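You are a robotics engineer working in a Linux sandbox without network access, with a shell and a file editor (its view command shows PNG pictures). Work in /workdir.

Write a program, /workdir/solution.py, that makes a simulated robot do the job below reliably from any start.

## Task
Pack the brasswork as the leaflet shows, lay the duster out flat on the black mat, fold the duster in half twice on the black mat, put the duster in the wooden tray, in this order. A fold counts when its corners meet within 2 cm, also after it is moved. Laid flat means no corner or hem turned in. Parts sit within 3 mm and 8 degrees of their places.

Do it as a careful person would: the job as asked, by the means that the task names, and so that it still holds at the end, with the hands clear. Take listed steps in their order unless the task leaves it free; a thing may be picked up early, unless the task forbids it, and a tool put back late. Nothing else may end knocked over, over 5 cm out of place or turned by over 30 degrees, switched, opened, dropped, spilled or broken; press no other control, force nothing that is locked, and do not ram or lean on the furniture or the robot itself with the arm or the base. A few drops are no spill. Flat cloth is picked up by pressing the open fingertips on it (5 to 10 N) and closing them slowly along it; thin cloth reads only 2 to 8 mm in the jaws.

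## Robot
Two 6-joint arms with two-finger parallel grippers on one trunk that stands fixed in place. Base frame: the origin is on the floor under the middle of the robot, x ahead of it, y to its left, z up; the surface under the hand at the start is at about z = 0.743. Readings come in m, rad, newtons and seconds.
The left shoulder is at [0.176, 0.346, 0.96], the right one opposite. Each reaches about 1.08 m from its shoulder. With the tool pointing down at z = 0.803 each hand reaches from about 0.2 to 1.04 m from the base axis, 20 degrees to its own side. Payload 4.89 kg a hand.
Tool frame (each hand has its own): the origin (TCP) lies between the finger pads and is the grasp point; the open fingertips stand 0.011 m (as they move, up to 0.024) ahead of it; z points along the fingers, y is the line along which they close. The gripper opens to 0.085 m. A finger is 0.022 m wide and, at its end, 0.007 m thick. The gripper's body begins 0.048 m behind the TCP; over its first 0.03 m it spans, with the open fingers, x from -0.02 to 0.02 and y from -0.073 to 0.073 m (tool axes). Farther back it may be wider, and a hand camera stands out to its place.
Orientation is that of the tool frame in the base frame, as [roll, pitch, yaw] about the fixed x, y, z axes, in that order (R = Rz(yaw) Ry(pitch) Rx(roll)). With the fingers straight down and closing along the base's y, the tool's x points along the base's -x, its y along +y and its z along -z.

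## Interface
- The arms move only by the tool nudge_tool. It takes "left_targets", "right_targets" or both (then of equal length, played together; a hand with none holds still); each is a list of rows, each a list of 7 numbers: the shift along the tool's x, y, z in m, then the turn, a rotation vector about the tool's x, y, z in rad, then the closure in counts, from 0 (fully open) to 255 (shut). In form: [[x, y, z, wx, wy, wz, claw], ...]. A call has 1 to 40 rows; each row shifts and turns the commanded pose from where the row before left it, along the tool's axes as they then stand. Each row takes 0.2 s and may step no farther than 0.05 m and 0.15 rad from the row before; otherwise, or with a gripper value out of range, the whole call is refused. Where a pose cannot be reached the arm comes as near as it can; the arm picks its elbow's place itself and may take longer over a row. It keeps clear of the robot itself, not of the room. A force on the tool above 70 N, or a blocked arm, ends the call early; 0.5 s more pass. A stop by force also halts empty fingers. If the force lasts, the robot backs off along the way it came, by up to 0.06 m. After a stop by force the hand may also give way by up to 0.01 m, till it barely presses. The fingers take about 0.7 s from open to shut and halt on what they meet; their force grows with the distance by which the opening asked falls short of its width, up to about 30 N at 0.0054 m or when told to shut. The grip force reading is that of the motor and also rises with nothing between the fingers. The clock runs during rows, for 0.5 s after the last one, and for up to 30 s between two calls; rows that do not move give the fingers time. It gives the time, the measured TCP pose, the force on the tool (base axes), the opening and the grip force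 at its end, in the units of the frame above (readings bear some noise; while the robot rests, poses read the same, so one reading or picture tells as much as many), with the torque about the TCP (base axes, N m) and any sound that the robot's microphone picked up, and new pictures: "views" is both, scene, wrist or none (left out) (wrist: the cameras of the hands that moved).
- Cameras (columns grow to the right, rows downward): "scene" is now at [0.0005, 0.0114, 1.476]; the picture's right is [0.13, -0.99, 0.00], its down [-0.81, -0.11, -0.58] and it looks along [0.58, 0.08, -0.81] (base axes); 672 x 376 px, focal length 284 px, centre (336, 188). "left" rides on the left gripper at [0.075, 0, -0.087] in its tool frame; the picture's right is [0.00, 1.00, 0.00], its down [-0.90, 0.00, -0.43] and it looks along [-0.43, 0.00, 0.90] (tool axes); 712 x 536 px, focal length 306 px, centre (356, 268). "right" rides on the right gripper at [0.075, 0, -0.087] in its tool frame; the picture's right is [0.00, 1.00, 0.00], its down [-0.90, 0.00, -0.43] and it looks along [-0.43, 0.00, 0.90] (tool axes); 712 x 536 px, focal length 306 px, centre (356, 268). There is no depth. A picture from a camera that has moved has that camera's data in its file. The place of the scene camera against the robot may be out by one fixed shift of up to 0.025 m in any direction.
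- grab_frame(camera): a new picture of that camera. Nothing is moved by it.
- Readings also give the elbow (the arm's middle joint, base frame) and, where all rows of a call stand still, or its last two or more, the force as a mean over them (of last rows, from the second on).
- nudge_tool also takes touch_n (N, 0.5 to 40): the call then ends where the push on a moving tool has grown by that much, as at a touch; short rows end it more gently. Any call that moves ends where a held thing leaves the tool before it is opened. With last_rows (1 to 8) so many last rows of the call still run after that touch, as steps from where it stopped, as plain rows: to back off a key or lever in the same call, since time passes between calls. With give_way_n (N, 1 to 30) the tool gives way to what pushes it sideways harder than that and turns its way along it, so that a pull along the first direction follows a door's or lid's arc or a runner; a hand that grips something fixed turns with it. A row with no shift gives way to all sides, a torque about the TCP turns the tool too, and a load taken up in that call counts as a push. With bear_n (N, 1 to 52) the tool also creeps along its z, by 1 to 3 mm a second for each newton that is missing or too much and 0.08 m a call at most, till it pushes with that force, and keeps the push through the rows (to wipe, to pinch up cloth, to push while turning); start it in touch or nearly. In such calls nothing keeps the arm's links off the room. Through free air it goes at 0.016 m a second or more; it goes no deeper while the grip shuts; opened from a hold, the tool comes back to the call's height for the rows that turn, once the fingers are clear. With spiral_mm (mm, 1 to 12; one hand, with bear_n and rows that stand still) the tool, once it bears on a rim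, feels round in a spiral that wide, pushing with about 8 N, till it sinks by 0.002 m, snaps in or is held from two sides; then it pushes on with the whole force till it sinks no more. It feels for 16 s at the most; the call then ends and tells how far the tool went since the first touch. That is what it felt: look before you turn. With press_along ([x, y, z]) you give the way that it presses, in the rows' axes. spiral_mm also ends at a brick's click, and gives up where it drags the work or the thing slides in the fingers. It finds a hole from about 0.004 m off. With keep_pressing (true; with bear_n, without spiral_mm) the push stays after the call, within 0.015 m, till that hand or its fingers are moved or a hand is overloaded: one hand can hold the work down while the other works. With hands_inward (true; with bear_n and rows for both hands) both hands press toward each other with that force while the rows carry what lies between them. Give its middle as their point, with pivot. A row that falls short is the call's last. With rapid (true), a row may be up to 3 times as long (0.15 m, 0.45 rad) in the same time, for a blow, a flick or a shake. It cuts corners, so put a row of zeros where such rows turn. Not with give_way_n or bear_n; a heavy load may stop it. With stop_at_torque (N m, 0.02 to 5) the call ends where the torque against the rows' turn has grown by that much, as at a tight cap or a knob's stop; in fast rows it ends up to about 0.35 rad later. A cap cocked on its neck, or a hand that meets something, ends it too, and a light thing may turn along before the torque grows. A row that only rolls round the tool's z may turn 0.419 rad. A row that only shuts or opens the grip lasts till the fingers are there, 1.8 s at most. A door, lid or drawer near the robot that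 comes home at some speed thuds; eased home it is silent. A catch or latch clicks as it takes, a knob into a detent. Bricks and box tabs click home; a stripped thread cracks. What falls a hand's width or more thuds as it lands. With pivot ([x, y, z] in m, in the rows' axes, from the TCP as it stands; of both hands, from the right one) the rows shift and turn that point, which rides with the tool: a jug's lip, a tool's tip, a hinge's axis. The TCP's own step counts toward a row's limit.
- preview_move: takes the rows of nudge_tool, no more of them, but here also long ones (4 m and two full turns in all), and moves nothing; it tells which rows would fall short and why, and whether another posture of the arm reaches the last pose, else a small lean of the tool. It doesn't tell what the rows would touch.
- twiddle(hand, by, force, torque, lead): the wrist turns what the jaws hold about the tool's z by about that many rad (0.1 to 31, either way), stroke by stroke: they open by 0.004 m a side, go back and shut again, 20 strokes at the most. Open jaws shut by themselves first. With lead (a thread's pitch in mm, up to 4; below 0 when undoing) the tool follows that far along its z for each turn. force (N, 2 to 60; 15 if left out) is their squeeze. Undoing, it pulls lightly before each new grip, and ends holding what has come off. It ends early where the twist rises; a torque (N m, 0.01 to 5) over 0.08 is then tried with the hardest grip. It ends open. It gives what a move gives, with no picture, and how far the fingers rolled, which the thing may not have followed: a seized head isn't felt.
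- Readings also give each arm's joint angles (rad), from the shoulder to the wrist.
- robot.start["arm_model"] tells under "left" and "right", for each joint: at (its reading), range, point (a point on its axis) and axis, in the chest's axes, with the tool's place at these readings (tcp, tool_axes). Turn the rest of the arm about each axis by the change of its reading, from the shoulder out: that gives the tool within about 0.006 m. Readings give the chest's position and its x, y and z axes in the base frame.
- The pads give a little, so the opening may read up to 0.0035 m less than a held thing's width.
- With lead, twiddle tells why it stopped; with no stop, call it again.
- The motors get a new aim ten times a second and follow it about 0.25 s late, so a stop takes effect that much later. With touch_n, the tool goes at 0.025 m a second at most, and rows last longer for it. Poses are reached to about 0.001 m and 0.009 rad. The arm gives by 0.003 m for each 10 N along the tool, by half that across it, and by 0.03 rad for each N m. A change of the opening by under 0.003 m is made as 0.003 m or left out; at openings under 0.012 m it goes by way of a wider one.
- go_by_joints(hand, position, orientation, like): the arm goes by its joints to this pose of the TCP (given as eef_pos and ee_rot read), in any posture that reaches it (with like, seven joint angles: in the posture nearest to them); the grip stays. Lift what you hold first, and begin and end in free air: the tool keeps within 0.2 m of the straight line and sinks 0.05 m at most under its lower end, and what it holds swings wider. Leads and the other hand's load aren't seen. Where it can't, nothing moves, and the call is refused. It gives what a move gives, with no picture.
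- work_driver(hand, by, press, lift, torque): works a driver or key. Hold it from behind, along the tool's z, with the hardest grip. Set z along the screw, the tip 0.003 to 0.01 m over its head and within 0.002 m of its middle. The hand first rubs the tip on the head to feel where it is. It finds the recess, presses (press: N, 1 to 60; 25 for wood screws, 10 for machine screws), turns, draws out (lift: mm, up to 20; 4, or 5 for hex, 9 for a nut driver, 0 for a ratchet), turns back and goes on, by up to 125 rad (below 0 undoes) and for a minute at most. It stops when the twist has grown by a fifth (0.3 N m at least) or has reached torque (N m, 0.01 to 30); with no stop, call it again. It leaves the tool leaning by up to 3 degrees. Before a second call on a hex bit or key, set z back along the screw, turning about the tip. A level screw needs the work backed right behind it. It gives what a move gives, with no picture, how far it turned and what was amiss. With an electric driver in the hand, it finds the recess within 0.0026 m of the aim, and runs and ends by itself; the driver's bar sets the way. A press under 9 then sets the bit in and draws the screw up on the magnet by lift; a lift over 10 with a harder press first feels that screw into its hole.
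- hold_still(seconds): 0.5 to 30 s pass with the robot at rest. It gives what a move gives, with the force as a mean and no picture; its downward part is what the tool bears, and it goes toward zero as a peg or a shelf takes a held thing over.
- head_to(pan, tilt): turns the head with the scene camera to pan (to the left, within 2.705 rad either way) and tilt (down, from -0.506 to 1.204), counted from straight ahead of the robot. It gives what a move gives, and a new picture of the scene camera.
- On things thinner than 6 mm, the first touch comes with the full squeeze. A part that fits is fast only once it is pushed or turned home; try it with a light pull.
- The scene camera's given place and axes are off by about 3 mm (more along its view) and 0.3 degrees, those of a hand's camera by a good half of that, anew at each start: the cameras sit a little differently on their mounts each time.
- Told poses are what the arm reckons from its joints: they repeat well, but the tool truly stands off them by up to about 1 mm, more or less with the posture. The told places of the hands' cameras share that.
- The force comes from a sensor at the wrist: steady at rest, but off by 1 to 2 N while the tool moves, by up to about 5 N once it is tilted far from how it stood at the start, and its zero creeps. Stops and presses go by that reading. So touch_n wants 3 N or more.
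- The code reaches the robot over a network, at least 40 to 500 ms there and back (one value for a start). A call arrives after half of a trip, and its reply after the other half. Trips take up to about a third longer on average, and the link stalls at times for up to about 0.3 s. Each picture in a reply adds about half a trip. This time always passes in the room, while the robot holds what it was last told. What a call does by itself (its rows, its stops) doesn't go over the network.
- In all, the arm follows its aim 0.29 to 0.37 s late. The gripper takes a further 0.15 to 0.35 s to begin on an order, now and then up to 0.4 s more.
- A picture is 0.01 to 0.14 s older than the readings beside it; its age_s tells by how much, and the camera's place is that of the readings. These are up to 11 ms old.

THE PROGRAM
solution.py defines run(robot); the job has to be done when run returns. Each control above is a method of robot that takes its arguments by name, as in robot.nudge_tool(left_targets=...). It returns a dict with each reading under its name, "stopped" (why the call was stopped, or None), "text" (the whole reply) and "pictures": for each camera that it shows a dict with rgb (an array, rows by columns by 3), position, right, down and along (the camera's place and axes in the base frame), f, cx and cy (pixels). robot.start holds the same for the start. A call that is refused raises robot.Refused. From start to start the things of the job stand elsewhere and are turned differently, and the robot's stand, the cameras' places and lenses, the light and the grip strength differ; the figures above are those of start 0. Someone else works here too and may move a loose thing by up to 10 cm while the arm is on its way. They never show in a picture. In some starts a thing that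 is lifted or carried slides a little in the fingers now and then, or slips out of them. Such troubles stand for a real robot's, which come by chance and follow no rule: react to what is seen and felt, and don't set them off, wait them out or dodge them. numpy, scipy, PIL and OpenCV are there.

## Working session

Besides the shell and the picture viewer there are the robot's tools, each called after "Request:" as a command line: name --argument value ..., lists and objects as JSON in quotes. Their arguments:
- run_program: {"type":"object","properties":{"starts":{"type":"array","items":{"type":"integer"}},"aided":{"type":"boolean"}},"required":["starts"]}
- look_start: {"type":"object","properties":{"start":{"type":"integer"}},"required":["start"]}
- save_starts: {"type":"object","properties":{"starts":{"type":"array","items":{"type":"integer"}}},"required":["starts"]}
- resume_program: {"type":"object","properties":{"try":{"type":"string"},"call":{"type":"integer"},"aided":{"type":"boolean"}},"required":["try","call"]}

Start 0 reads:
time: 0.0
left_eef_pos: [0.4676, 0.8118, 1.0472]
left_ee_rot: [3.141, 0.0, -3.141]
left_contact_force: [-0.2, 0.0, -0.1]
left_wrist_torque: [-0.01, -0.01, 0.01]
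left_finger_gap: 0.0851
left_finger_force: 0.1
left_joint angles: [-1.005, 0.161, 0.0, 1.642, 1.803, 1.571, -1.005]
left_elbow: [0.1019, 0.4739, 1.3801]
right_eef_pos: [0.5587, -0.0487, 1.0655]
right_ee_rot: [-3.141, 0.0, 3.142]
right_contact_force: [-0.1, 0.0, 0.0]
right_wrist_torque: [0.0, -0.01, 0.0]
right_finger_gap: 0.0851
right_finger_force: 0.1
right_joint angles: [0.422, 0.286, 0.0, 1.44, 1.726, 1.571, 0.422]
right_elbow: [0.1659, -0.3639, 1.368]
chest position: [-0.0, -0.0, 0.9603]
chest axes: [[1.0, 0.0, 0.0], [0.0, 1.0, 0.0], [0.0, 0.0, 1.0]]
head pan, tilt: [0.131, 0.949]
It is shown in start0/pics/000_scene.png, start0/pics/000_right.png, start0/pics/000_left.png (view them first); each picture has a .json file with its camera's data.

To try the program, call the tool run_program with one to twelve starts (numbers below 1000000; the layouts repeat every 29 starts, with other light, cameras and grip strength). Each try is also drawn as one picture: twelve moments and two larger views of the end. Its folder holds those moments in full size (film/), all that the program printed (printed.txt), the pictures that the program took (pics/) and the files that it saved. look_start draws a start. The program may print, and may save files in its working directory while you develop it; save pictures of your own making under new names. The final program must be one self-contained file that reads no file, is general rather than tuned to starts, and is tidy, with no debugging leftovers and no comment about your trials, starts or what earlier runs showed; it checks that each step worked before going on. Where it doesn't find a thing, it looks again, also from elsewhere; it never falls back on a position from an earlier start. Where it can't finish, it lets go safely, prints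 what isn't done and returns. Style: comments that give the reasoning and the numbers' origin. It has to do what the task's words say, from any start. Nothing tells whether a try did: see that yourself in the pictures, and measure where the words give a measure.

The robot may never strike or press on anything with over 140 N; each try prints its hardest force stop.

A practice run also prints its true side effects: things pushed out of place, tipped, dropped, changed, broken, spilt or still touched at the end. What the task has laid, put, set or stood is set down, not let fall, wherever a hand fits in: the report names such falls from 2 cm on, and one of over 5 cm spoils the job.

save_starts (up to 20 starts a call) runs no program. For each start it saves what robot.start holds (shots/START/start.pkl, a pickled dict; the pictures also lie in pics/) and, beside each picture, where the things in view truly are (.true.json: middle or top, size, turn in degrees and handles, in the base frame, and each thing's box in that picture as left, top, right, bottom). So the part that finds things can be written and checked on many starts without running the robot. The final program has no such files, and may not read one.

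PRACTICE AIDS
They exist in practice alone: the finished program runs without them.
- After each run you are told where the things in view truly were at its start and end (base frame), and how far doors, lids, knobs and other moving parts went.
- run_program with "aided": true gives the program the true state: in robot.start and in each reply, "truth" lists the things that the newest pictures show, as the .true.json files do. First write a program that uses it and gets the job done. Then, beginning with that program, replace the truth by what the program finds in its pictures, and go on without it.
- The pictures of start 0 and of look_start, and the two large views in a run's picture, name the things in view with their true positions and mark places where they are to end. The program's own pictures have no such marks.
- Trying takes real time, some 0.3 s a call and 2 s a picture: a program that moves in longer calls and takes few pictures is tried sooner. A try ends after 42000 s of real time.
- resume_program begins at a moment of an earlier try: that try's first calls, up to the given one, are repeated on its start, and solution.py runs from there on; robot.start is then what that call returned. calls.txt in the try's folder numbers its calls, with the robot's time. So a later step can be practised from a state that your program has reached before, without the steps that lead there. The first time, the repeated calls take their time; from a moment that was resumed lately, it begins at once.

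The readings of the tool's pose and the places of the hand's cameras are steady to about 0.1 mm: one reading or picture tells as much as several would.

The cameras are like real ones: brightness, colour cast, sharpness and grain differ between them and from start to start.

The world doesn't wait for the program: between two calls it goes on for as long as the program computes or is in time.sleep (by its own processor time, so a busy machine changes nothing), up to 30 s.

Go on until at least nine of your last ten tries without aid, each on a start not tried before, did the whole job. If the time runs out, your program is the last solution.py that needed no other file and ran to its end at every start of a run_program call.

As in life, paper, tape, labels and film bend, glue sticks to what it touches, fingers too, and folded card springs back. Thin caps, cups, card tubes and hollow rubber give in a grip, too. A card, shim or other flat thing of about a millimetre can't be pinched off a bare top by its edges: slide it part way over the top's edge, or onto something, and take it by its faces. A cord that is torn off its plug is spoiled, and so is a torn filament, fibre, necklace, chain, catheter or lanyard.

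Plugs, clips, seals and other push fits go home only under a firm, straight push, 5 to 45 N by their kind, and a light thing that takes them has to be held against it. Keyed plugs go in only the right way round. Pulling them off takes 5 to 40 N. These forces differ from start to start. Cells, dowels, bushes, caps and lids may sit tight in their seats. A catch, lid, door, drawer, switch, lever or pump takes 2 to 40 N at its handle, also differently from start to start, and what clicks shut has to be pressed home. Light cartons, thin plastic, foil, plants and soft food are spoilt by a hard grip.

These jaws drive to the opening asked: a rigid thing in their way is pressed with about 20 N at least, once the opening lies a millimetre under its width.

```bash
cd /workdir; ls -laR . | head -50; cat start0/pics/*.json; nproc; free -g; python3 -V
```

```text
.:
total 16
drwxr-xr-x  4 agent agent 4096 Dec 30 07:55 .
drwxr-xr-x 22 root  root  4096 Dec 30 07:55 ..
drwxr-xr-x  2 agent agent 4096 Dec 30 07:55 pics
drwxr-xr-x  3 agent agent 4096 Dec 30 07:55 start0

./pics:
total 8
drwxr-xr-x 2 agent agent 4096 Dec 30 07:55 .
drwxr-xr-x 4 agent agent 4096 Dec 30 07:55 ..

./start0:
total 12
drwxr-xr-x 3 agent agent 4096 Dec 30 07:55 .
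drwxr-xr-x 4 agent agent 4096 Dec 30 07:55 ..
drwxr-xr-x 2 agent agent 4096 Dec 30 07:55 pics

./start0/pics:
total 1472
drwxr-xr-x 2 agent agent   4096 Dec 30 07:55 .
drwxr-xr-x 3 agent agent   4096 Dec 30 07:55 ..
-rw-r--r-- 1 agent agent    195 Jan  1  1970 000_left.json
-rw-r--r-- 1 agent agent 555280 Jan  1  1970 000_left.png
-rw-r--r-- 1 agent agent    196 Jan  1  1970 000_right.json
-rw-r--r-- 1 agent agent 589207 Jan  1  1970 000_right.png
-rw-r--r-- 1 agent agent    195 Jan  1  1970 000_scene.json
-rw-r--r-- 1 agent agent 336143 Jan  1  1970 000_scene.png
{"position": [0.3926, 0.8122, 1.1344], "right": [0.0007, 1.0, -0.0005], "down": [0.9034, -0.0005, 0.429], "along": [0.429, -0.0008, -0.9034], "f": 306.2, "cx": 356.0, "cy": 268.0, "age_s": 0.046}{"position": [0.4838, -0.0485, 1.1536], "right": [0.0006, 1.0, -0.0008], "down": [0.903, -0.0001, 0.4296], "along": [0.4296, -0.0009, -0.903], "f": 306.2, "cx": 356.0, "cy": 268.0, "age_s": 0.029}{"position": [0.0005, 0.0114, 1.476], "right": [0.13, -0.9915, 0.0], "down": [-0.8061, -0.1057, -0.5823], "along": [0.5774, 0.0757, -0.8129], "f": 284.4, "cx": 336.0, "cy": 188.0, "age_s": 0.043}2
               total        used        free      shared  buff/cache   available
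Mem:               3           0           3           0           0           3
Swap:              0           0           0
Python 3.13.15
```

View /workdir/start0/pics/000_scene.png

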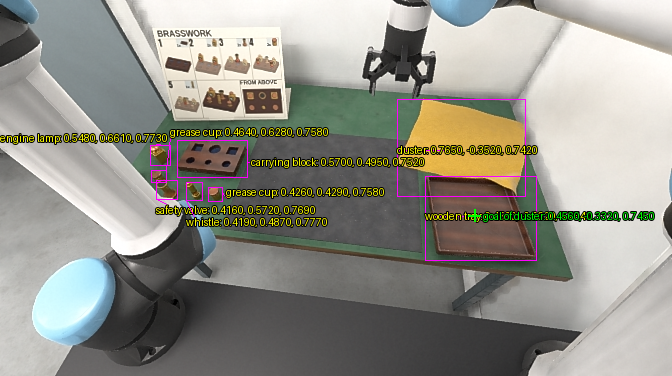

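View /workdir/start0/pics/000_right.png

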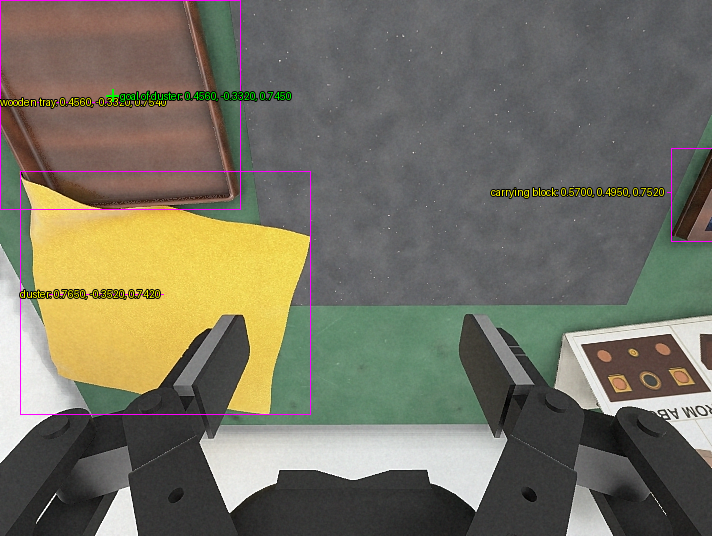

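View /workdir/start0/pics/000_left.png

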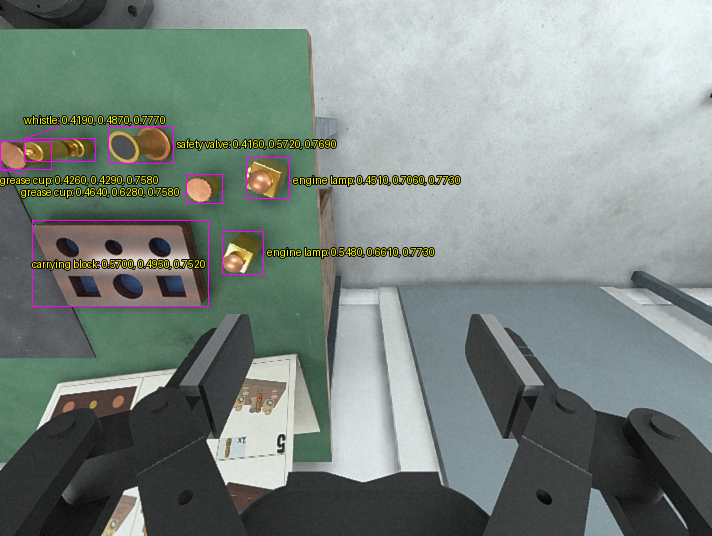

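Request:
save_starts --starts '[0,1,2,3,4,5,6,7,8,9,10,11,12,13,14,15,16,17,18,19]'

```text
shots/0: start.pkl, pics/000_scene.true.json, pics/000_right.true.json, pics/000_left.true.json
shots/1: start.pkl, pics/000_scene.true.json, pics/000_right.true.json, pics/000_left.true.json
shots/2: start.pkl, pics/000_scene.true.json, pics/000_right.true.json, pics/000_left.true.json
shots/3: start.pkl, pics/000_scene.true.json, pics/000_right.true.json, pics/000_left.true.json
shots/4: start.pkl, pics/000_scene.true.json, pics/000_right.true.json, pics/000_left.true.json
shots/5: start.pkl, pics/000_scene.true.json, pics/000_right.true.json, pics/000_left.true.json
shots/6: start.pkl, pics/000_scene.true.json, pics/000_right.true.json, pics/000_left.true.json
shots/7: start.pkl, pics/000_scene.true.json, pics/000_right.true.json, pics/000_left.true.json
shots/8: start.pkl, pics/000_scene.true.json, pics/000_right.true.json, pics/000_left.true.json
shots/9: start.pkl, pics/000_scene.true.json, pics/000_right.true.json, pics/000_left.true.json
shots/10: start.pkl, pics/000_scene.true.json, pics/000_right.true.json, pics/000_left.true.json
shots/11: start.pkl, pics/000_scene.true.json, pics/000_right.true.json, pics/000_left.true.json
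shots/12: start.pkl, pics/000_scene.true.json, pics/000_right.true.json, pics/000_left.true.json
shots/13: start.pkl, pics/000_scene.true.json, pics/000_right.true.json, pics/000_left.true.json
shots/14: start.pkl, pics/000_scene.true.json, pics/000_right.true.json, pics/000_left.true.json
shots/15: start.pkl, pics/000_scene.true.json, pics/000_right.true.json, pics/000_left.true.json
shots/16: start.pkl, pics/000_scene.true.json, pics/000_right.true.json, pics/000_left.true.json
shots/17: start.pkl, pics/000_scene.true.json, pics/000_right.true.json, pics/000_left.true.json
shots/18: start.pkl, pics/000_scene.true.json, pics/000_right.true.json, pics/000_left.true.json
shots/19: start.pkl, pics/000_scene.true.json, pics/000_right.true.json, pics/000_left.true.json
```

Request:
look_start --start 1

```text
time: 0.0
left_eef_pos: [0.605, 0.3914, 0.9977]
left_ee_rot: [-3.142, 0.0, -3.141]
left_contact_force: [0.1, 0.0, -0.1]
left_wrist_torque: [0.01, 0.01, 0.0]
left_finger_gap: 0.0851
left_finger_force: 0.0
left_joint angles: [-0.195, 0.15, 0.0, 1.789, 1.937, 1.571, -0.195]
left_elbow: [0.123, 0.4248, 1.3801]
right_eef_pos: [0.5439, -0.1374, 1.0445]
right_ee_rot: [3.141, 0.0, -3.142]
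right_contact_force: [0.0, -0.2, 0.0]
right_wrist_torque: [0.03, -0.01, 0.0]
right_finger_gap: 0.0851
right_finger_force: 0.1
right_joint angles: [0.288, 0.15, 0.0, 1.663, 1.813, 1.571, 0.288]
right_elbow: [0.1191, -0.3949, 1.38]
chest position: [0.0, 0.0, 0.9599]
chest axes: [[1.0, 0.0, 0.0], [0.0, 1.0, 0.0], [0.0, 0.0, 1.0]]
head pan, tilt: [0.059, 0.862]
pictures: runs/002_start1/pics/000_scene.png, runs/002_start1/pics/000_right.png, runs/002_start1/pics/000_left.png
```

```bash
cd /workdir; cat shots/0/pics/000_scene.true.json; echo; cat shots/1/pics/000_scene.true.json; python3 -c "
import pickle
s=pickle.load(open('shots/0/start.pkl','rb'))
for k,v in s.items():
    if k!='pictures': print(k,repr(v))
print({k:(v if k!='rgb' else v.shape) for k,v in s['pictures']['left'].items()})
"; pip list 2>/dev/null
```

```text
{"time_s": 0.0, "things": [{"name": "engine lamp", "centre": [0.451, 0.706, 0.773], "size": [0.032, 0.035, 0.066], "yaw": -23.0, "tilt": 0, "foot_top_z": [0.74, 0.806]}, {"name": "safety valve", "centre": [0.416, 0.572, 0.769], "size": [0.038, 0.038, 0.058], "yaw": -5.0, "tilt": 0, "foot_top_z": [0.74, 0.798], "box": [156, 180, 177, 199]}, {"name": "engine lamp", "centre": [0.548, 0.661, 0.773], "size": [0.032, 0.035, 0.066], "yaw": 61.0, "tilt": 0, "foot_top_z": [0.74, 0.806], "box": [150, 145, 170, 165]}, {"name": "grease cup", "centre": [0.426, 0.429, 0.758], "size": [0.029, 0.029, 0.036], "yaw": -166.0, "tilt": 0, "foot_top_z": [0.74, 0.776], "box": [208, 187, 222, 201]}, {"name": "whistle", "centre": [0.419, 0.487, 0.777], "size": [0.02, 0.02, 0.075], "yaw": -14.0, "tilt": 0, "foot_top_z": [0.74, 0.815], "box": [186, 182, 202, 200]}, {"name": "grease cup", "centre": [0.464, 0.628, 0.758], "size": [0.029, 0.029, 0.036], "yaw": 4.0, "tilt": 0, "foot_top_z":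 [0.74, 0.776], "box": [151, 170, 166, 182]}, {"name": "duster", "centre": [0.765, -0.352, 0.742], "corners": [[0.537, -0.466, 0.755], [0.891, -0.583, 0.737], [0.992, -0.216, 0.741], [0.629, -0.112, 0.744]], "top_z": 0.776, "own_corners": [[0.629, -0.112, 0.744], [0.537, -0.466, 0.755], [0.891, -0.583, 0.737], [0.992, -0.216, 0.741]], "lies_open": 1.0, "box": [397, 99, 525, 196]}, {"name": "black mat", "top": [0.535, 0.1, 0.743], "size": [0.56, 0.42], "yaw": 90.0}, {"name": "brass tray", "top": [0.456, -0.332, 0.745], "size": [0.24, 0.24], "yaw": -86.0}, {"name": "wooden tray", "centre": [0.456, -0.332, 0.754], "size": [0.25, 0.25, 0.028], "yaw": -86.0, "tilt": 0, "foot_top_z": [0.74, 0.768], "box": [425, 176, 536, 260]}, {"name": "carrying block", "centre": [0.57, 0.495, 0.752], "size": [0.19, 0.12, 0.024], "yaw": -90.0, "tilt": 0, "foot_top_z": [0.74, 0.764], "box": [177, 140, 247, 177]}]}
{"time_s": 0.0, "things": [{"name": "engine lamp", "centre": [0.48, 0.574, 0.773], "size": [0.032, 0.035, 0.066], "yaw": -112.0, "tilt": 0, "foot_top_z": [0.74, 0.806], "box": [182, 199, 200, 216]}, {"name": "safety valve", "centre": [0.472, 0.479, 0.769], "size": [0.038, 0.038, 0.058], "yaw": -158.0, "tilt": 0, "foot_top_z": [0.74, 0.798], "box": [206, 202, 222, 219]}, {"name": "engine lamp", "centre": [0.632, 0.635, 0.773], "size": [0.032, 0.035, 0.066], "yaw": 27.0, "tilt": 0, "foot_top_z": [0.74, 0.806], "box": [186, 169, 200, 185]}, {"name": "grease cup", "centre": [0.566, 0.459, 0.758], "size": [0.029, 0.029, 0.036], "yaw": 110.0, "tilt": 0, "foot_top_z": [0.74, 0.776], "box": [224, 187, 234, 198]}, {"name": "whistle", "centre": [0.549, 0.4, 0.777], "size": [0.02, 0.02, 0.075], "yaw": 80.0, "tilt": 0, "foot_top_z": [0.74, 0.815], "box": [236, 187, 247, 201]}, {"name": "grease cup",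 "centre": [0.529, 0.702, 0.758], "size": [0.029, 0.029, 0.036], "yaw": -57.0, "tilt": 0, "foot_top_z": [0.74, 0.776], "box": [159, 192, 171, 202]}, {"name": "duster", "centre": [0.857, -0.337, 0.744], "corners": [[0.653, -0.486, 0.746], [1.02, -0.545, 0.741], [1.059, -0.165, 0.741], [0.682, -0.125, 0.745]], "top_z": 0.776, "own_corners": [[0.682, -0.125, 0.745], [0.653, -0.486, 0.746], [1.02, -0.545, 0.741], [1.059, -0.165, 0.741]], "lies_open": 1.0, "box": [376, 131, 467, 189]}, {"name": "black mat", "top": [0.635, 0.1, 0.743], "size": [0.56, 0.42], "yaw": 90.0}, {"name": "brass tray", "top": [0.57, -0.339, 0.745], "size": [0.24, 0.24], "yaw": -90.0}, {"name": "carrying block", "centre": [0.67, 0.495, 0.752], "size": [0.19, 0.12, 0.024], "yaw": -90.0, "tilt": 0, "foot_top_z": [0.74, 0.764], "box": [202, 162, 257, 188]}, {"name": "wooden tray", "centre": [0.57, -0.339, 0.754], "size": [0.25, 0.25, 0.028], "yaw": -90.0, "tilt": 0, "foot_top_z": [0.74, 0.768], "box": [397, 176, 478, 235]}, {"name": "leaflet", "centre": [0.989, 0.446, 0.873], "size": [0.42, 0.193, 0.265], "yaw": -93.0, "tilt": 0, "foot_top_z": [0.74, 1.005], "box": [214, 74, 306, 147]}]}stopped None
text 'time: 0.0\nleft_eef_pos: [0.4676, 0.8118, 1.0472]\nleft_ee_rot: [3.141, 0.0, -3.141]\nleft_contact_force: [-0.2, 0.0, -0.1]\nleft_wrist_torque: [-0.01, -0.01, 0.01]\nleft_finger_gap: 0.0851\nleft_finger_force: 0.1\nleft_joint angles: [-1.005, 0.161, 0.0, 1.642, 1.803, 1.571, -1.005]\nleft_elbow: [0.1019, 0.4739, 1.3801]\nright_eef_pos: [0.5587, -0.0487, 1.0655]\nright_ee_rot: [-3.141, 0.0, 3.142]\nright_contact_force: [-0.1, 0.0, 0.0]\nright_wrist_torque: [0.0, -0.01, 0.0]\nright_finger_gap: 0.0851\nright_finger_force: 0.1\nright_joint angles: [0.422, 0.286, 0.0, 1.44, 1.726, 1.571, 0.422]\nright_elbow: [0.1659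, -0.3639, 1.368]\nchest position: [-0.0, -0.0, 0.9603]\nchest axes: [[1.0, 0.0, 0.0], [0.0, 1.0, 0.0], [0.0, 0.0, 1.0]]\nhead pan, tilt: [0.131, 0.949]'
time 0.0
left_eef_pos [0.4676, 0.8118, 1.0472]
left_ee_rot [3.141, 0.0, -3.141]
left_contact_force [-0.2, 0.0, -0.1]
left_wrist_torque [-0.01, -0.01, 0.01]
left_finger_gap 0.0851
left_finger_force 0.1
left_joint angles [-1.005, 0.161, 0.0, 1.642, 1.803, 1.571, -1.005]
left_elbow [0.1019, 0.4739, 1.3801]
right_eef_pos [0.5587, -0.0487, 1.0655]
right_ee_rot [-3.141, 0.0, 3.142]
right_contact_force [-0.1, 0.0, 0.0]
right_wrist_torque [0.0, -0.01, 0.0]
right_finger_gap 0.0851
right_finger_force 0.1
right_joint angles [0.422, 0.286, 0.0, 1.44, 1.726, 1.571, 0.422]
right_elbow [0.1659, -0.3639, 1.368]
chest position [-0.0, -0.0, 0.9603]
chest axes [[1.0, 0.0, 0.0], [0.0, 1.0, 0.0], [0.0, 0.0, 1.0]]
head pan, tilt [0.131, 0.949]
arm_model {'left': {'at': [-1.00479, 0.16057, 0.00017, 1.64288, 1.8038, 1.57062, -1.00548], 'range': [[-2.96706, 2.96706], [-1.65806, 1.95477], [0.0, 0.0], [0.03491, 2.86234], [-1.15192, 4.76475], [-2.96706, 2.96706], [-3.05433, 3.05433]], 'point': [[0.06, 0.42, 0.0], [0.1765, 0.346, 0.0], [0.1765, 0.346, 0.0], [0.1023, 0.4736, 0.4195], [0.3069, 0.7956, 0.3292], [0.4141, 0.7275, 0.3292], [0.4678, 0.8119, 0.2292]], 'axis': [[0.0, 0.0, -1.0], [-0.8441, 0.5363, 0.0], [0.0, 0.0, 0.0], [-0.8441, 0.5363, 0.0], [0.8441, -0.5363, 0.0], [0.5363, 0.8441, 0.0004], [-0.0003, -0.0003, 1.0]], 'slides': [False, False, False, False, False, False, False], 'tcp': [0.4678, 0.8119, 0.0872], 'tool_axes': [[-1.0, 0.0006, -0.0003], [0.0006, 1.0, 0.0003], [0.0003, 0.0003, -1.0]]}, 'right': {'at': [0.42307, 0.28554, 0.0, 1.44025, 1.72648, 1.57097, 0.42307], 'range': [[-2.96706, 2.96706], [-1.65806, 1.95477], [0.0, 0.0], [0.03491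, 2.86234], [-1.15192, 4.76475], [-2.96706, 2.96706], [-3.05433, 3.05433]], 'point': [[0.06, -0.42, 0.0], [0.0034, -0.2942, 0.0], [0.0034, -0.2942, 0.0], [0.1663, -0.3645, 0.4078], [0.5194, -0.2055, 0.3473], [0.4673, -0.0897, 0.3473], [0.5586, -0.0486, 0.2474]], 'axis': [[0.0, 0.0, 1.0], [-0.4105, 0.9119, 0.0], [0.0, 0.0, 0.0], [-0.4105, 0.9119, 0.0], [0.4105, -0.9119, 0.0], [-0.9119, -0.4105, -0.0008], [0.0008, 0.0001, -1.0]], 'slides': [False, False, False, False, False, False, False], 'tcp': [0.5587, -0.0486, 0.1053], 'tool_axes': [[-1.0, 0.0001, -0.0008], [0.0001, 1.0, 0.0001], [0.0008, 0.0001, -1.0]]}}
{'position': array([0.3926, 0.8122, 1.1344]), 'right': array([ 7.e-04,  1.e+00, -5.e-04]), 'down': array([ 9.034e-01, -5.000e-04,  4.290e-01]), 'along': array([ 4.290e-01, -8.000e-04, -9.034e-01]), 'f': 306.2, 'cx': 356.0, 'cy': 268.0, 'age_s': 0.046, 'rgb': (536, 712, 3)}
```

View /workdir/runs/002_start1/pics/000_scene.png

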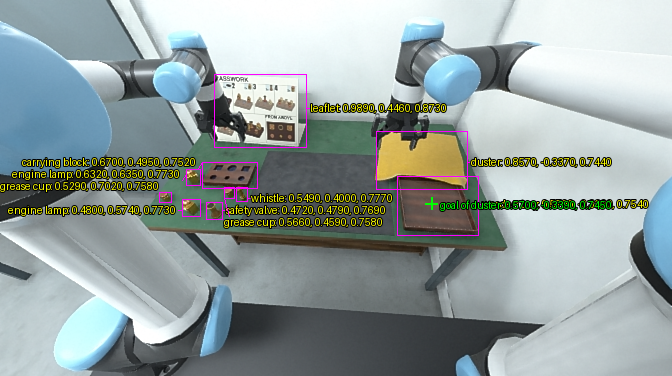

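Request:
save_starts --starts '[20,21,22,23,24,25,26,27,28]'

```text
shots/20: start.pkl, pics/000_scene.true.json, pics/000_right.true.json, pics/000_left.true.json
shots/21: start.pkl, pics/000_scene.true.json, pics/000_right.true.json, pics/000_left.true.json
shots/22: start.pkl, pics/000_scene.true.json, pics/000_right.true.json, pics/000_left.true.json
shots/23: start.pkl, pics/000_scene.true.json, pics/000_right.true.json, pics/000_left.true.json
shots/24: start.pkl, pics/000_scene.true.json, pics/000_right.true.json, pics/000_left.true.json
shots/25: start.pkl, pics/000_scene.true.json, pics/000_right.true.json, pics/000_left.true.json
shots/26: start.pkl, pics/000_scene.true.json, pics/000_right.true.json, pics/000_left.true.json
shots/27: start.pkl, pics/000_scene.true.json, pics/000_right.true.json, pics/000_left.true.json
shots/28: start.pkl, pics/000_scene.true.json, pics/000_right.true.json, pics/000_left.true.json
```

```bash
cd /workdir; mkdir -p dev; cat > dev/sheet.py <<'E'
import pickle,json,numpy as np,cv2,glob
from PIL import Image
ims=[]
for i in range(29):
    s=pickle.load(open(f'shots/{i}/start.pkl','rb'))
    im=s['pictures']['scene']['rgb'].copy()
    cv2.putText(im,str(i),(10,30),0,1,(255,0,0),2)
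    ims.append(im)
ims.append(ims[0]*0)
for k in range(0,30,6):
    Image.fromarray(np.vstack([np.hstack(ims[k+j:k+j+2]) for j in (0,2,4)])).save(f'dev/sheet{k//6}.png')
for i in range(29):
    T={}
    for c in ('scene','left','right'):
        for t in json.load(open(f'shots/{i}/pics/000_{c}.true.json'))['things']:
            T[(t['name'],tuple(t.get('centre',t.get('top'))))]=t
    print('---',i)
    print('; '.join(f"{t['name']} {t.get('centre',t.get('top'))} {t.get('yaw')} {t.get('size') if t['name'] in ('black mat','wooden tray','carrying block') else ''}" for k,t in sorted(T.items()) if t['name'] not in ('brass tray','duster','engine lamp','grease cup','whistle','safety valve')))
    for k,t in T.items():
        if t['name']=='duster': print(t['own_corners'],t['top_z'],t['lies_open'])
E
python3 dev/sheet.py
```

```text
--- 0
black mat [0.535, 0.1, 0.743] 90.0 [0.56, 0.42]; carrying block [0.57, 0.495, 0.752] -90.0 [0.19, 0.12, 0.024]; wooden tray [0.456, -0.332, 0.754] -86.0 [0.25, 0.25, 0.028]
[[0.629, -0.112, 0.744], [0.537, -0.466, 0.755], [0.891, -0.583, 0.737], [0.992, -0.216, 0.741]] 0.776 1.0
--- 1
black mat [0.635, 0.1, 0.743] 90.0 [0.56, 0.42]; carrying block [0.67, 0.495, 0.752] -90.0 [0.19, 0.12, 0.024]; leaflet [0.989, 0.446, 0.873] -93.0 ; wooden tray [0.57, -0.339, 0.754] -90.0 [0.25, 0.25, 0.028]
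[[0.682, -0.125, 0.745], [0.653, -0.486, 0.746], [1.02, -0.545, 0.741], [1.059, -0.165, 0.741]] 0.776 1.0
--- 2
black mat [0.585, 0.0, 0.743] 90.0 [0.56, 0.42]; carrying block [0.62, 0.395, 0.752] -90.0 [0.19, 0.12, 0.024]; leaflet [0.933, 0.425, 0.873] -88.0 ; wooden tray [0.518, -0.453, 0.754] -87.0 [0.25, 0.25, 0.028]
[[0.67, -0.223, 0.744], [0.603, -0.588, 0.762], [0.964, -0.677, 0.74], [1.04, -0.303, 0.741]] 0.775 1.0
--- 3
black mat [0.635, 0.0, 0.743] 90.0 [0.56, 0.42]; carrying block [0.67, 0.395, 0.752] -90.0 [0.19, 0.12, 0.024]; leaflet [0.975, 0.382, 0.873] -90.0 ; wooden tray [0.559, -0.461, 0.754] -85.0 [0.25, 0.25, 0.028]
[[0.705, -0.227, 0.744], [0.709, -0.61, 0.741], [1.088, -0.612, 0.741], [1.084, -0.23, 0.741]] 0.744 1.0
--- 4
black mat [0.535, 0.1, 0.743] 90.0 [0.56, 0.42]; carrying block [0.57, 0.495, 0.752] -90.0 [0.19, 0.12, 0.024]; leaflet [0.889, 0.449, 0.873] -87.0 ; wooden tray [0.47, -0.32, 0.754] -90.0 [0.25, 0.25, 0.028]
[[0.533, -0.141, 0.744], [0.544, -0.498, 0.741], [0.921, -0.507, 0.741], [0.911, -0.125, 0.741]] 0.771 1.0
--- 5
black mat [0.635, 0.1, 0.743] 90.0 [0.56, 0.42]; wooden tray [0.57, -0.32, 0.754] -90.0 [0.25, 0.25, 0.028]
[[0.63, -0.171, 0.744], [0.649, -0.521, 0.741], [1.027, -0.516, 0.741], [1.006, -0.137, 0.741]] 0.772 1.0
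--- 6
black mat [0.535, 0.1, 0.743] 90.0 [0.56, 0.42]; carrying block [0.57, 0.495, 0.752] -90.0 [0.19, 0.12, 0.024]; leaflet [0.885, 0.465, 0.873] -92.0 ; wooden tray [0.473, -0.367, 0.754] -91.0 [0.25, 0.25, 0.028]
[[0.542, -0.159, 0.744], [0.572, -0.518, 0.751], [0.946, -0.509, 0.741], [0.915, -0.128, 0.741]] 0.775 0.99
--- 7
black mat [0.635, 0.05, 0.743] 90.0 [0.56, 0.42]; carrying block [0.67, 0.445, 0.752] -90.0 [0.19, 0.12, 0.024]; leaflet [0.967, 0.444, 0.873] -92.0 ; wooden tray [0.562, -0.402, 0.754] -94.0 [0.25, 0.25, 0.028]
[[0.678, -0.157, 0.744], [0.649, -0.531, 0.769], [1.016, -0.578, 0.741], [1.055, -0.198, 0.741]] 0.776 1.0
--- 8
black mat [0.585, 0.0, 0.743] 90.0 [0.56, 0.42]; carrying block [0.62, 0.395, 0.752] -90.0 [0.19, 0.12, 0.024]; leaflet [0.923, 0.334, 0.873] -91.0 ; wooden tray [0.507, -0.431, 0.754] -92.0 [0.25, 0.25, 0.028]
[[0.607, -0.258, 0.752], [0.673, -0.625, 0.741], [1.045, -0.565, 0.741], [0.978, -0.189, 0.741]] 0.773 1.0
--- 9
black mat [0.485, 0.1, 0.743] 90.0 [0.56, 0.42]; carrying block [0.52, 0.495, 0.752] -90.0 [0.19, 0.12, 0.024]; leaflet [0.801, 0.444, 0.873] -83.0 ; wooden tray [0.42, -0.32, 0.754] -90.0 [0.25, 0.25, 0.028]
[[0.501, -0.133, 0.744], [0.502, -0.489, 0.741], [0.878, -0.511, 0.741], [0.879, -0.128, 0.741]] 0.776 1.0
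--- 10
black mat [0.585, 0.0, 0.743] 90.0 [0.56, 0.42]; carrying block [0.62, 0.395, 0.752] -90.0 [0.19, 0.12, 0.024]; leaflet [0.916, 0.353, 0.873] -90.0 ; wooden tray [0.51, -0.448, 0.754] -84.0 [0.25, 0.25, 0.028]
[[0.63, -0.224, 0.744], [0.67, -0.604, 0.741], [1.047, -0.571, 0.741], [1.007, -0.191, 0.741]] 0.744 1.0
--- 11
black mat [0.635, 0.05, 0.743] 90.0 [0.56, 0.42]; carrying block [0.67, 0.445, 0.752] -90.0 [0.19, 0.12, 0.024]; leaflet [0.958, 0.415, 0.873] -90.0 ; wooden tray [0.56, -0.388, 0.754] -91.0 [0.25, 0.25, 0.028]
[[0.739, -0.169, 0.744], [0.632, -0.525, 0.767], [0.979, -0.643, 0.716], [1.097, -0.29, 0.741]] 0.774 1.0
--- 12
black mat [0.585, 0.1, 0.743] 90.0 [0.56, 0.42]; carrying block [0.62, 0.495, 0.752] -90.0 [0.19, 0.12, 0.024]; leaflet [0.909, 0.443, 0.873] -80.0 ; wooden tray [0.509, -0.337, 0.754] -92.0 [0.25, 0.25, 0.028]
[[0.609, -0.121, 0.744], [0.59, -0.486, 0.757], [0.961, -0.526, 0.741], [0.987, -0.145, 0.741]] 0.777 1.0
--- 13
black mat [0.635, 0.05, 0.743] 90.0 [0.56, 0.42]; carrying block [0.67, 0.445, 0.752] -90.0 [0.19, 0.12, 0.024]; wooden tray [0.558, -0.4, 0.754] -94.0 [0.25, 0.25, 0.028]
[[0.689, -0.176, 0.744], [0.671, -0.555, 0.761], [1.036, -0.591, 0.741], [1.065, -0.21, 0.741]] 0.764 1.0
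--- 14
black mat [0.535, 0.1, 0.743] 90.0 [0.56, 0.42]; carrying block [0.57, 0.495, 0.752] -90.0 [0.19, 0.12, 0.024]; leaflet [0.904, 0.53, 0.873] -88.0 ; wooden tray [0.456, -0.325, 0.754] -89.0 [0.25, 0.25, 0.028]
[[0.556, -0.121, 0.745], [0.594, -0.494, 0.741], [0.971, -0.464, 0.741], [0.932, -0.084, 0.741]] 0.763 1.0
--- 15
black mat [0.585, 0.1, 0.743] 90.0 [0.56, 0.42]; carrying block [0.62, 0.495, 0.752] -90.0 [0.19, 0.12, 0.024]; leaflet [0.942, 0.432, 0.873] -88.0 ; wooden tray [0.508, -0.343, 0.754] -93.0 [0.25, 0.25, 0.028]
[[0.579, -0.204, 0.748], [0.675, -0.554, 0.741], [1.041, -0.461, 0.741], [0.94, -0.093, 0.741]] 0.777 1.0
--- 16
black mat [0.585, 0.0, 0.743] 90.0 [0.56, 0.42]; carrying block [0.62, 0.395, 0.752] -90.0 [0.19, 0.12, 0.024]; leaflet [0.91, 0.358, 0.873] -84.0 ; wooden tray [0.52, -0.42, 0.754] -90.0 [0.25, 0.25, 0.028]
[[0.702, -0.192, 0.744], [0.59, -0.546, 0.77], [0.934, -0.681, 0.739], [1.058, -0.32, 0.741]] 0.773 1.0
--- 17
black mat [0.585, 0.1, 0.743] 90.0 [0.56, 0.42]; carrying block [0.62, 0.495, 0.752] -90.0 [0.19, 0.12, 0.024]; wooden tray [0.508, -0.337, 0.754] -86.0 [0.25, 0.25, 0.028]
[[0.598, -0.153, 0.744], [0.653, -0.515, 0.741], [1.027, -0.467, 0.741], [0.972, -0.089, 0.741]] 0.772 1.0
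--- 18
black mat [0.585, 0.1, 0.743] 90.0 [0.56, 0.42]; carrying block [0.62, 0.495, 0.752] -90.0 [0.19, 0.12, 0.024]; leaflet [0.936, 0.399, 0.873] -90.0 ; wooden tray [0.52, -0.32, 0.754] -90.0 [0.25, 0.25, 0.028]
[[0.634, -0.157, 0.759], [0.594, -0.523, 0.741], [0.967, -0.575, 0.737], [1.004, -0.196, 0.741]] 0.776 0.99
--- 19
black mat [0.635, 0.05, 0.743] 90.0 [0.56, 0.42]; carrying block [0.67, 0.445, 0.752] -90.0 [0.19, 0.12, 0.024]; leaflet [0.938, 0.403, 0.873] -75.0 ; wooden tray [0.56, -0.416, 0.754] -93.0 [0.25, 0.25, 0.028]
[[0.676, -0.209, 0.744], [0.74, -0.586, 0.741], [1.114, -0.53, 0.741], [1.05, -0.153, 0.741]] 0.744 1.0
--- 20
black mat [0.635, 0.05, 0.743] 90.0 [0.56, 0.42]; carrying block [0.67, 0.445, 0.752] -90.0 [0.19, 0.12, 0.024]; leaflet [0.961, 0.447, 0.873] -81.0 ; wooden tray [0.57, -0.37, 0.754] -90.0 [0.25, 0.25, 0.028]
[[0.643, -0.254, 0.762], [0.68, -0.621, 0.74], [1.057, -0.587, 0.741], [1.01, -0.208, 0.741]] 0.772 1.0
--- 21
black mat [0.535, 0.05, 0.743] 90.0 [0.56, 0.42]; carrying block [0.57, 0.445, 0.752] -90.0 [0.19, 0.12, 0.024]; leaflet [0.897, 0.364, 0.873] -94.0 ; wooden tray [0.466, -0.392, 0.754] -89.0 [0.25, 0.25, 0.028]
[[0.565, -0.169, 0.744], [0.535, -0.535, 0.765], [0.906, -0.585, 0.741], [0.942, -0.206, 0.741]] 0.775 1.0
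--- 22
black mat [0.585, 0.1, 0.743] 90.0 [0.56, 0.42]; wooden tray [0.508, -0.35, 0.754] -88.0 [0.25, 0.25, 0.028]
[[0.652, -0.131, 0.744], [0.666, -0.513, 0.741], [1.044, -0.505, 0.741], [1.031, -0.123, 0.741]] 0.744 1.0
--- 23
black mat [0.685, 0.1, 0.743] 90.0 [0.56, 0.42]; carrying block [0.72, 0.495, 0.752] -90.0 [0.19, 0.12, 0.024]; wooden tray [0.62, -0.32, 0.754] -90.0 [0.25, 0.25, 0.028]
[[0.718, -0.172, 0.766], [0.679, -0.54, 0.741], [1.054, -0.584, 0.727], [1.087, -0.208, 0.741]] 0.771 1.0
--- 24
black mat [0.685, 0.05, 0.743] 90.0 [0.56, 0.42]; carrying block [0.72, 0.445, 0.752] -90.0 [0.19, 0.12, 0.024]; wooden tray [0.608, -0.398, 0.754] -86.0 [0.25, 0.25, 0.028]
[[0.725, -0.16, 0.744], [0.698, -0.531, 0.767], [1.064, -0.581, 0.741], [1.101, -0.201, 0.741]] 0.776 1.0
--- 25
black mat [0.585, 0.0, 0.743] 90.0 [0.56, 0.42]; carrying block [0.62, 0.395, 0.752] -90.0 [0.19, 0.12, 0.024]; leaflet [0.936, 0.324, 0.873] -85.0 ; wooden tray [0.511, -0.436, 0.754] -93.0 [0.25, 0.25, 0.028]
[[0.596, -0.236, 0.744], [0.625, -0.604, 0.747], [1.001, -0.585, 0.741], [0.971, -0.205, 0.741]] 0.777 1.0
--- 26
black mat [0.485, 0.1, 0.743] 90.0 [0.56, 0.42]; carrying block [0.52, 0.495, 0.752] -90.0 [0.19, 0.12, 0.024]; leaflet [0.791, 0.487, 0.873] -76.0 ; wooden tray [0.42, -0.32, 0.754] -90.0 [0.25, 0.25, 0.028]
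[[0.481, -0.262, 0.746], [0.615, -0.583, 0.703], [0.965, -0.47, 0.741], [0.818, -0.118, 0.741]] 0.774 1.0
--- 27
black mat [0.635, 0.1, 0.743] 90.0 [0.56, 0.42]; wooden tray [0.551, -0.354, 0.754] -89.0 [0.25, 0.25, 0.028]
[[0.637, -0.159, 0.745], [0.7, -0.524, 0.741], [1.074, -0.469, 0.741], [1.01, -0.093, 0.741]] 0.772 1.0
--- 28
black mat [0.585, 0.05, 0.743] 90.0 [0.56, 0.42]; carrying block [0.62, 0.445, 0.752] -90.0 [0.19, 0.12, 0.024]; leaflet [0.924, 0.412, 0.873] -87.0 ; wooden tray [0.519, -0.387, 0.754] -92.0 [0.25, 0.25, 0.028]
[[0.708, -0.167, 0.744], [0.583, -0.516, 0.769], [0.923, -0.641, 0.702], [1.059, -0.307, 0.741]] 0.773 1.0
```

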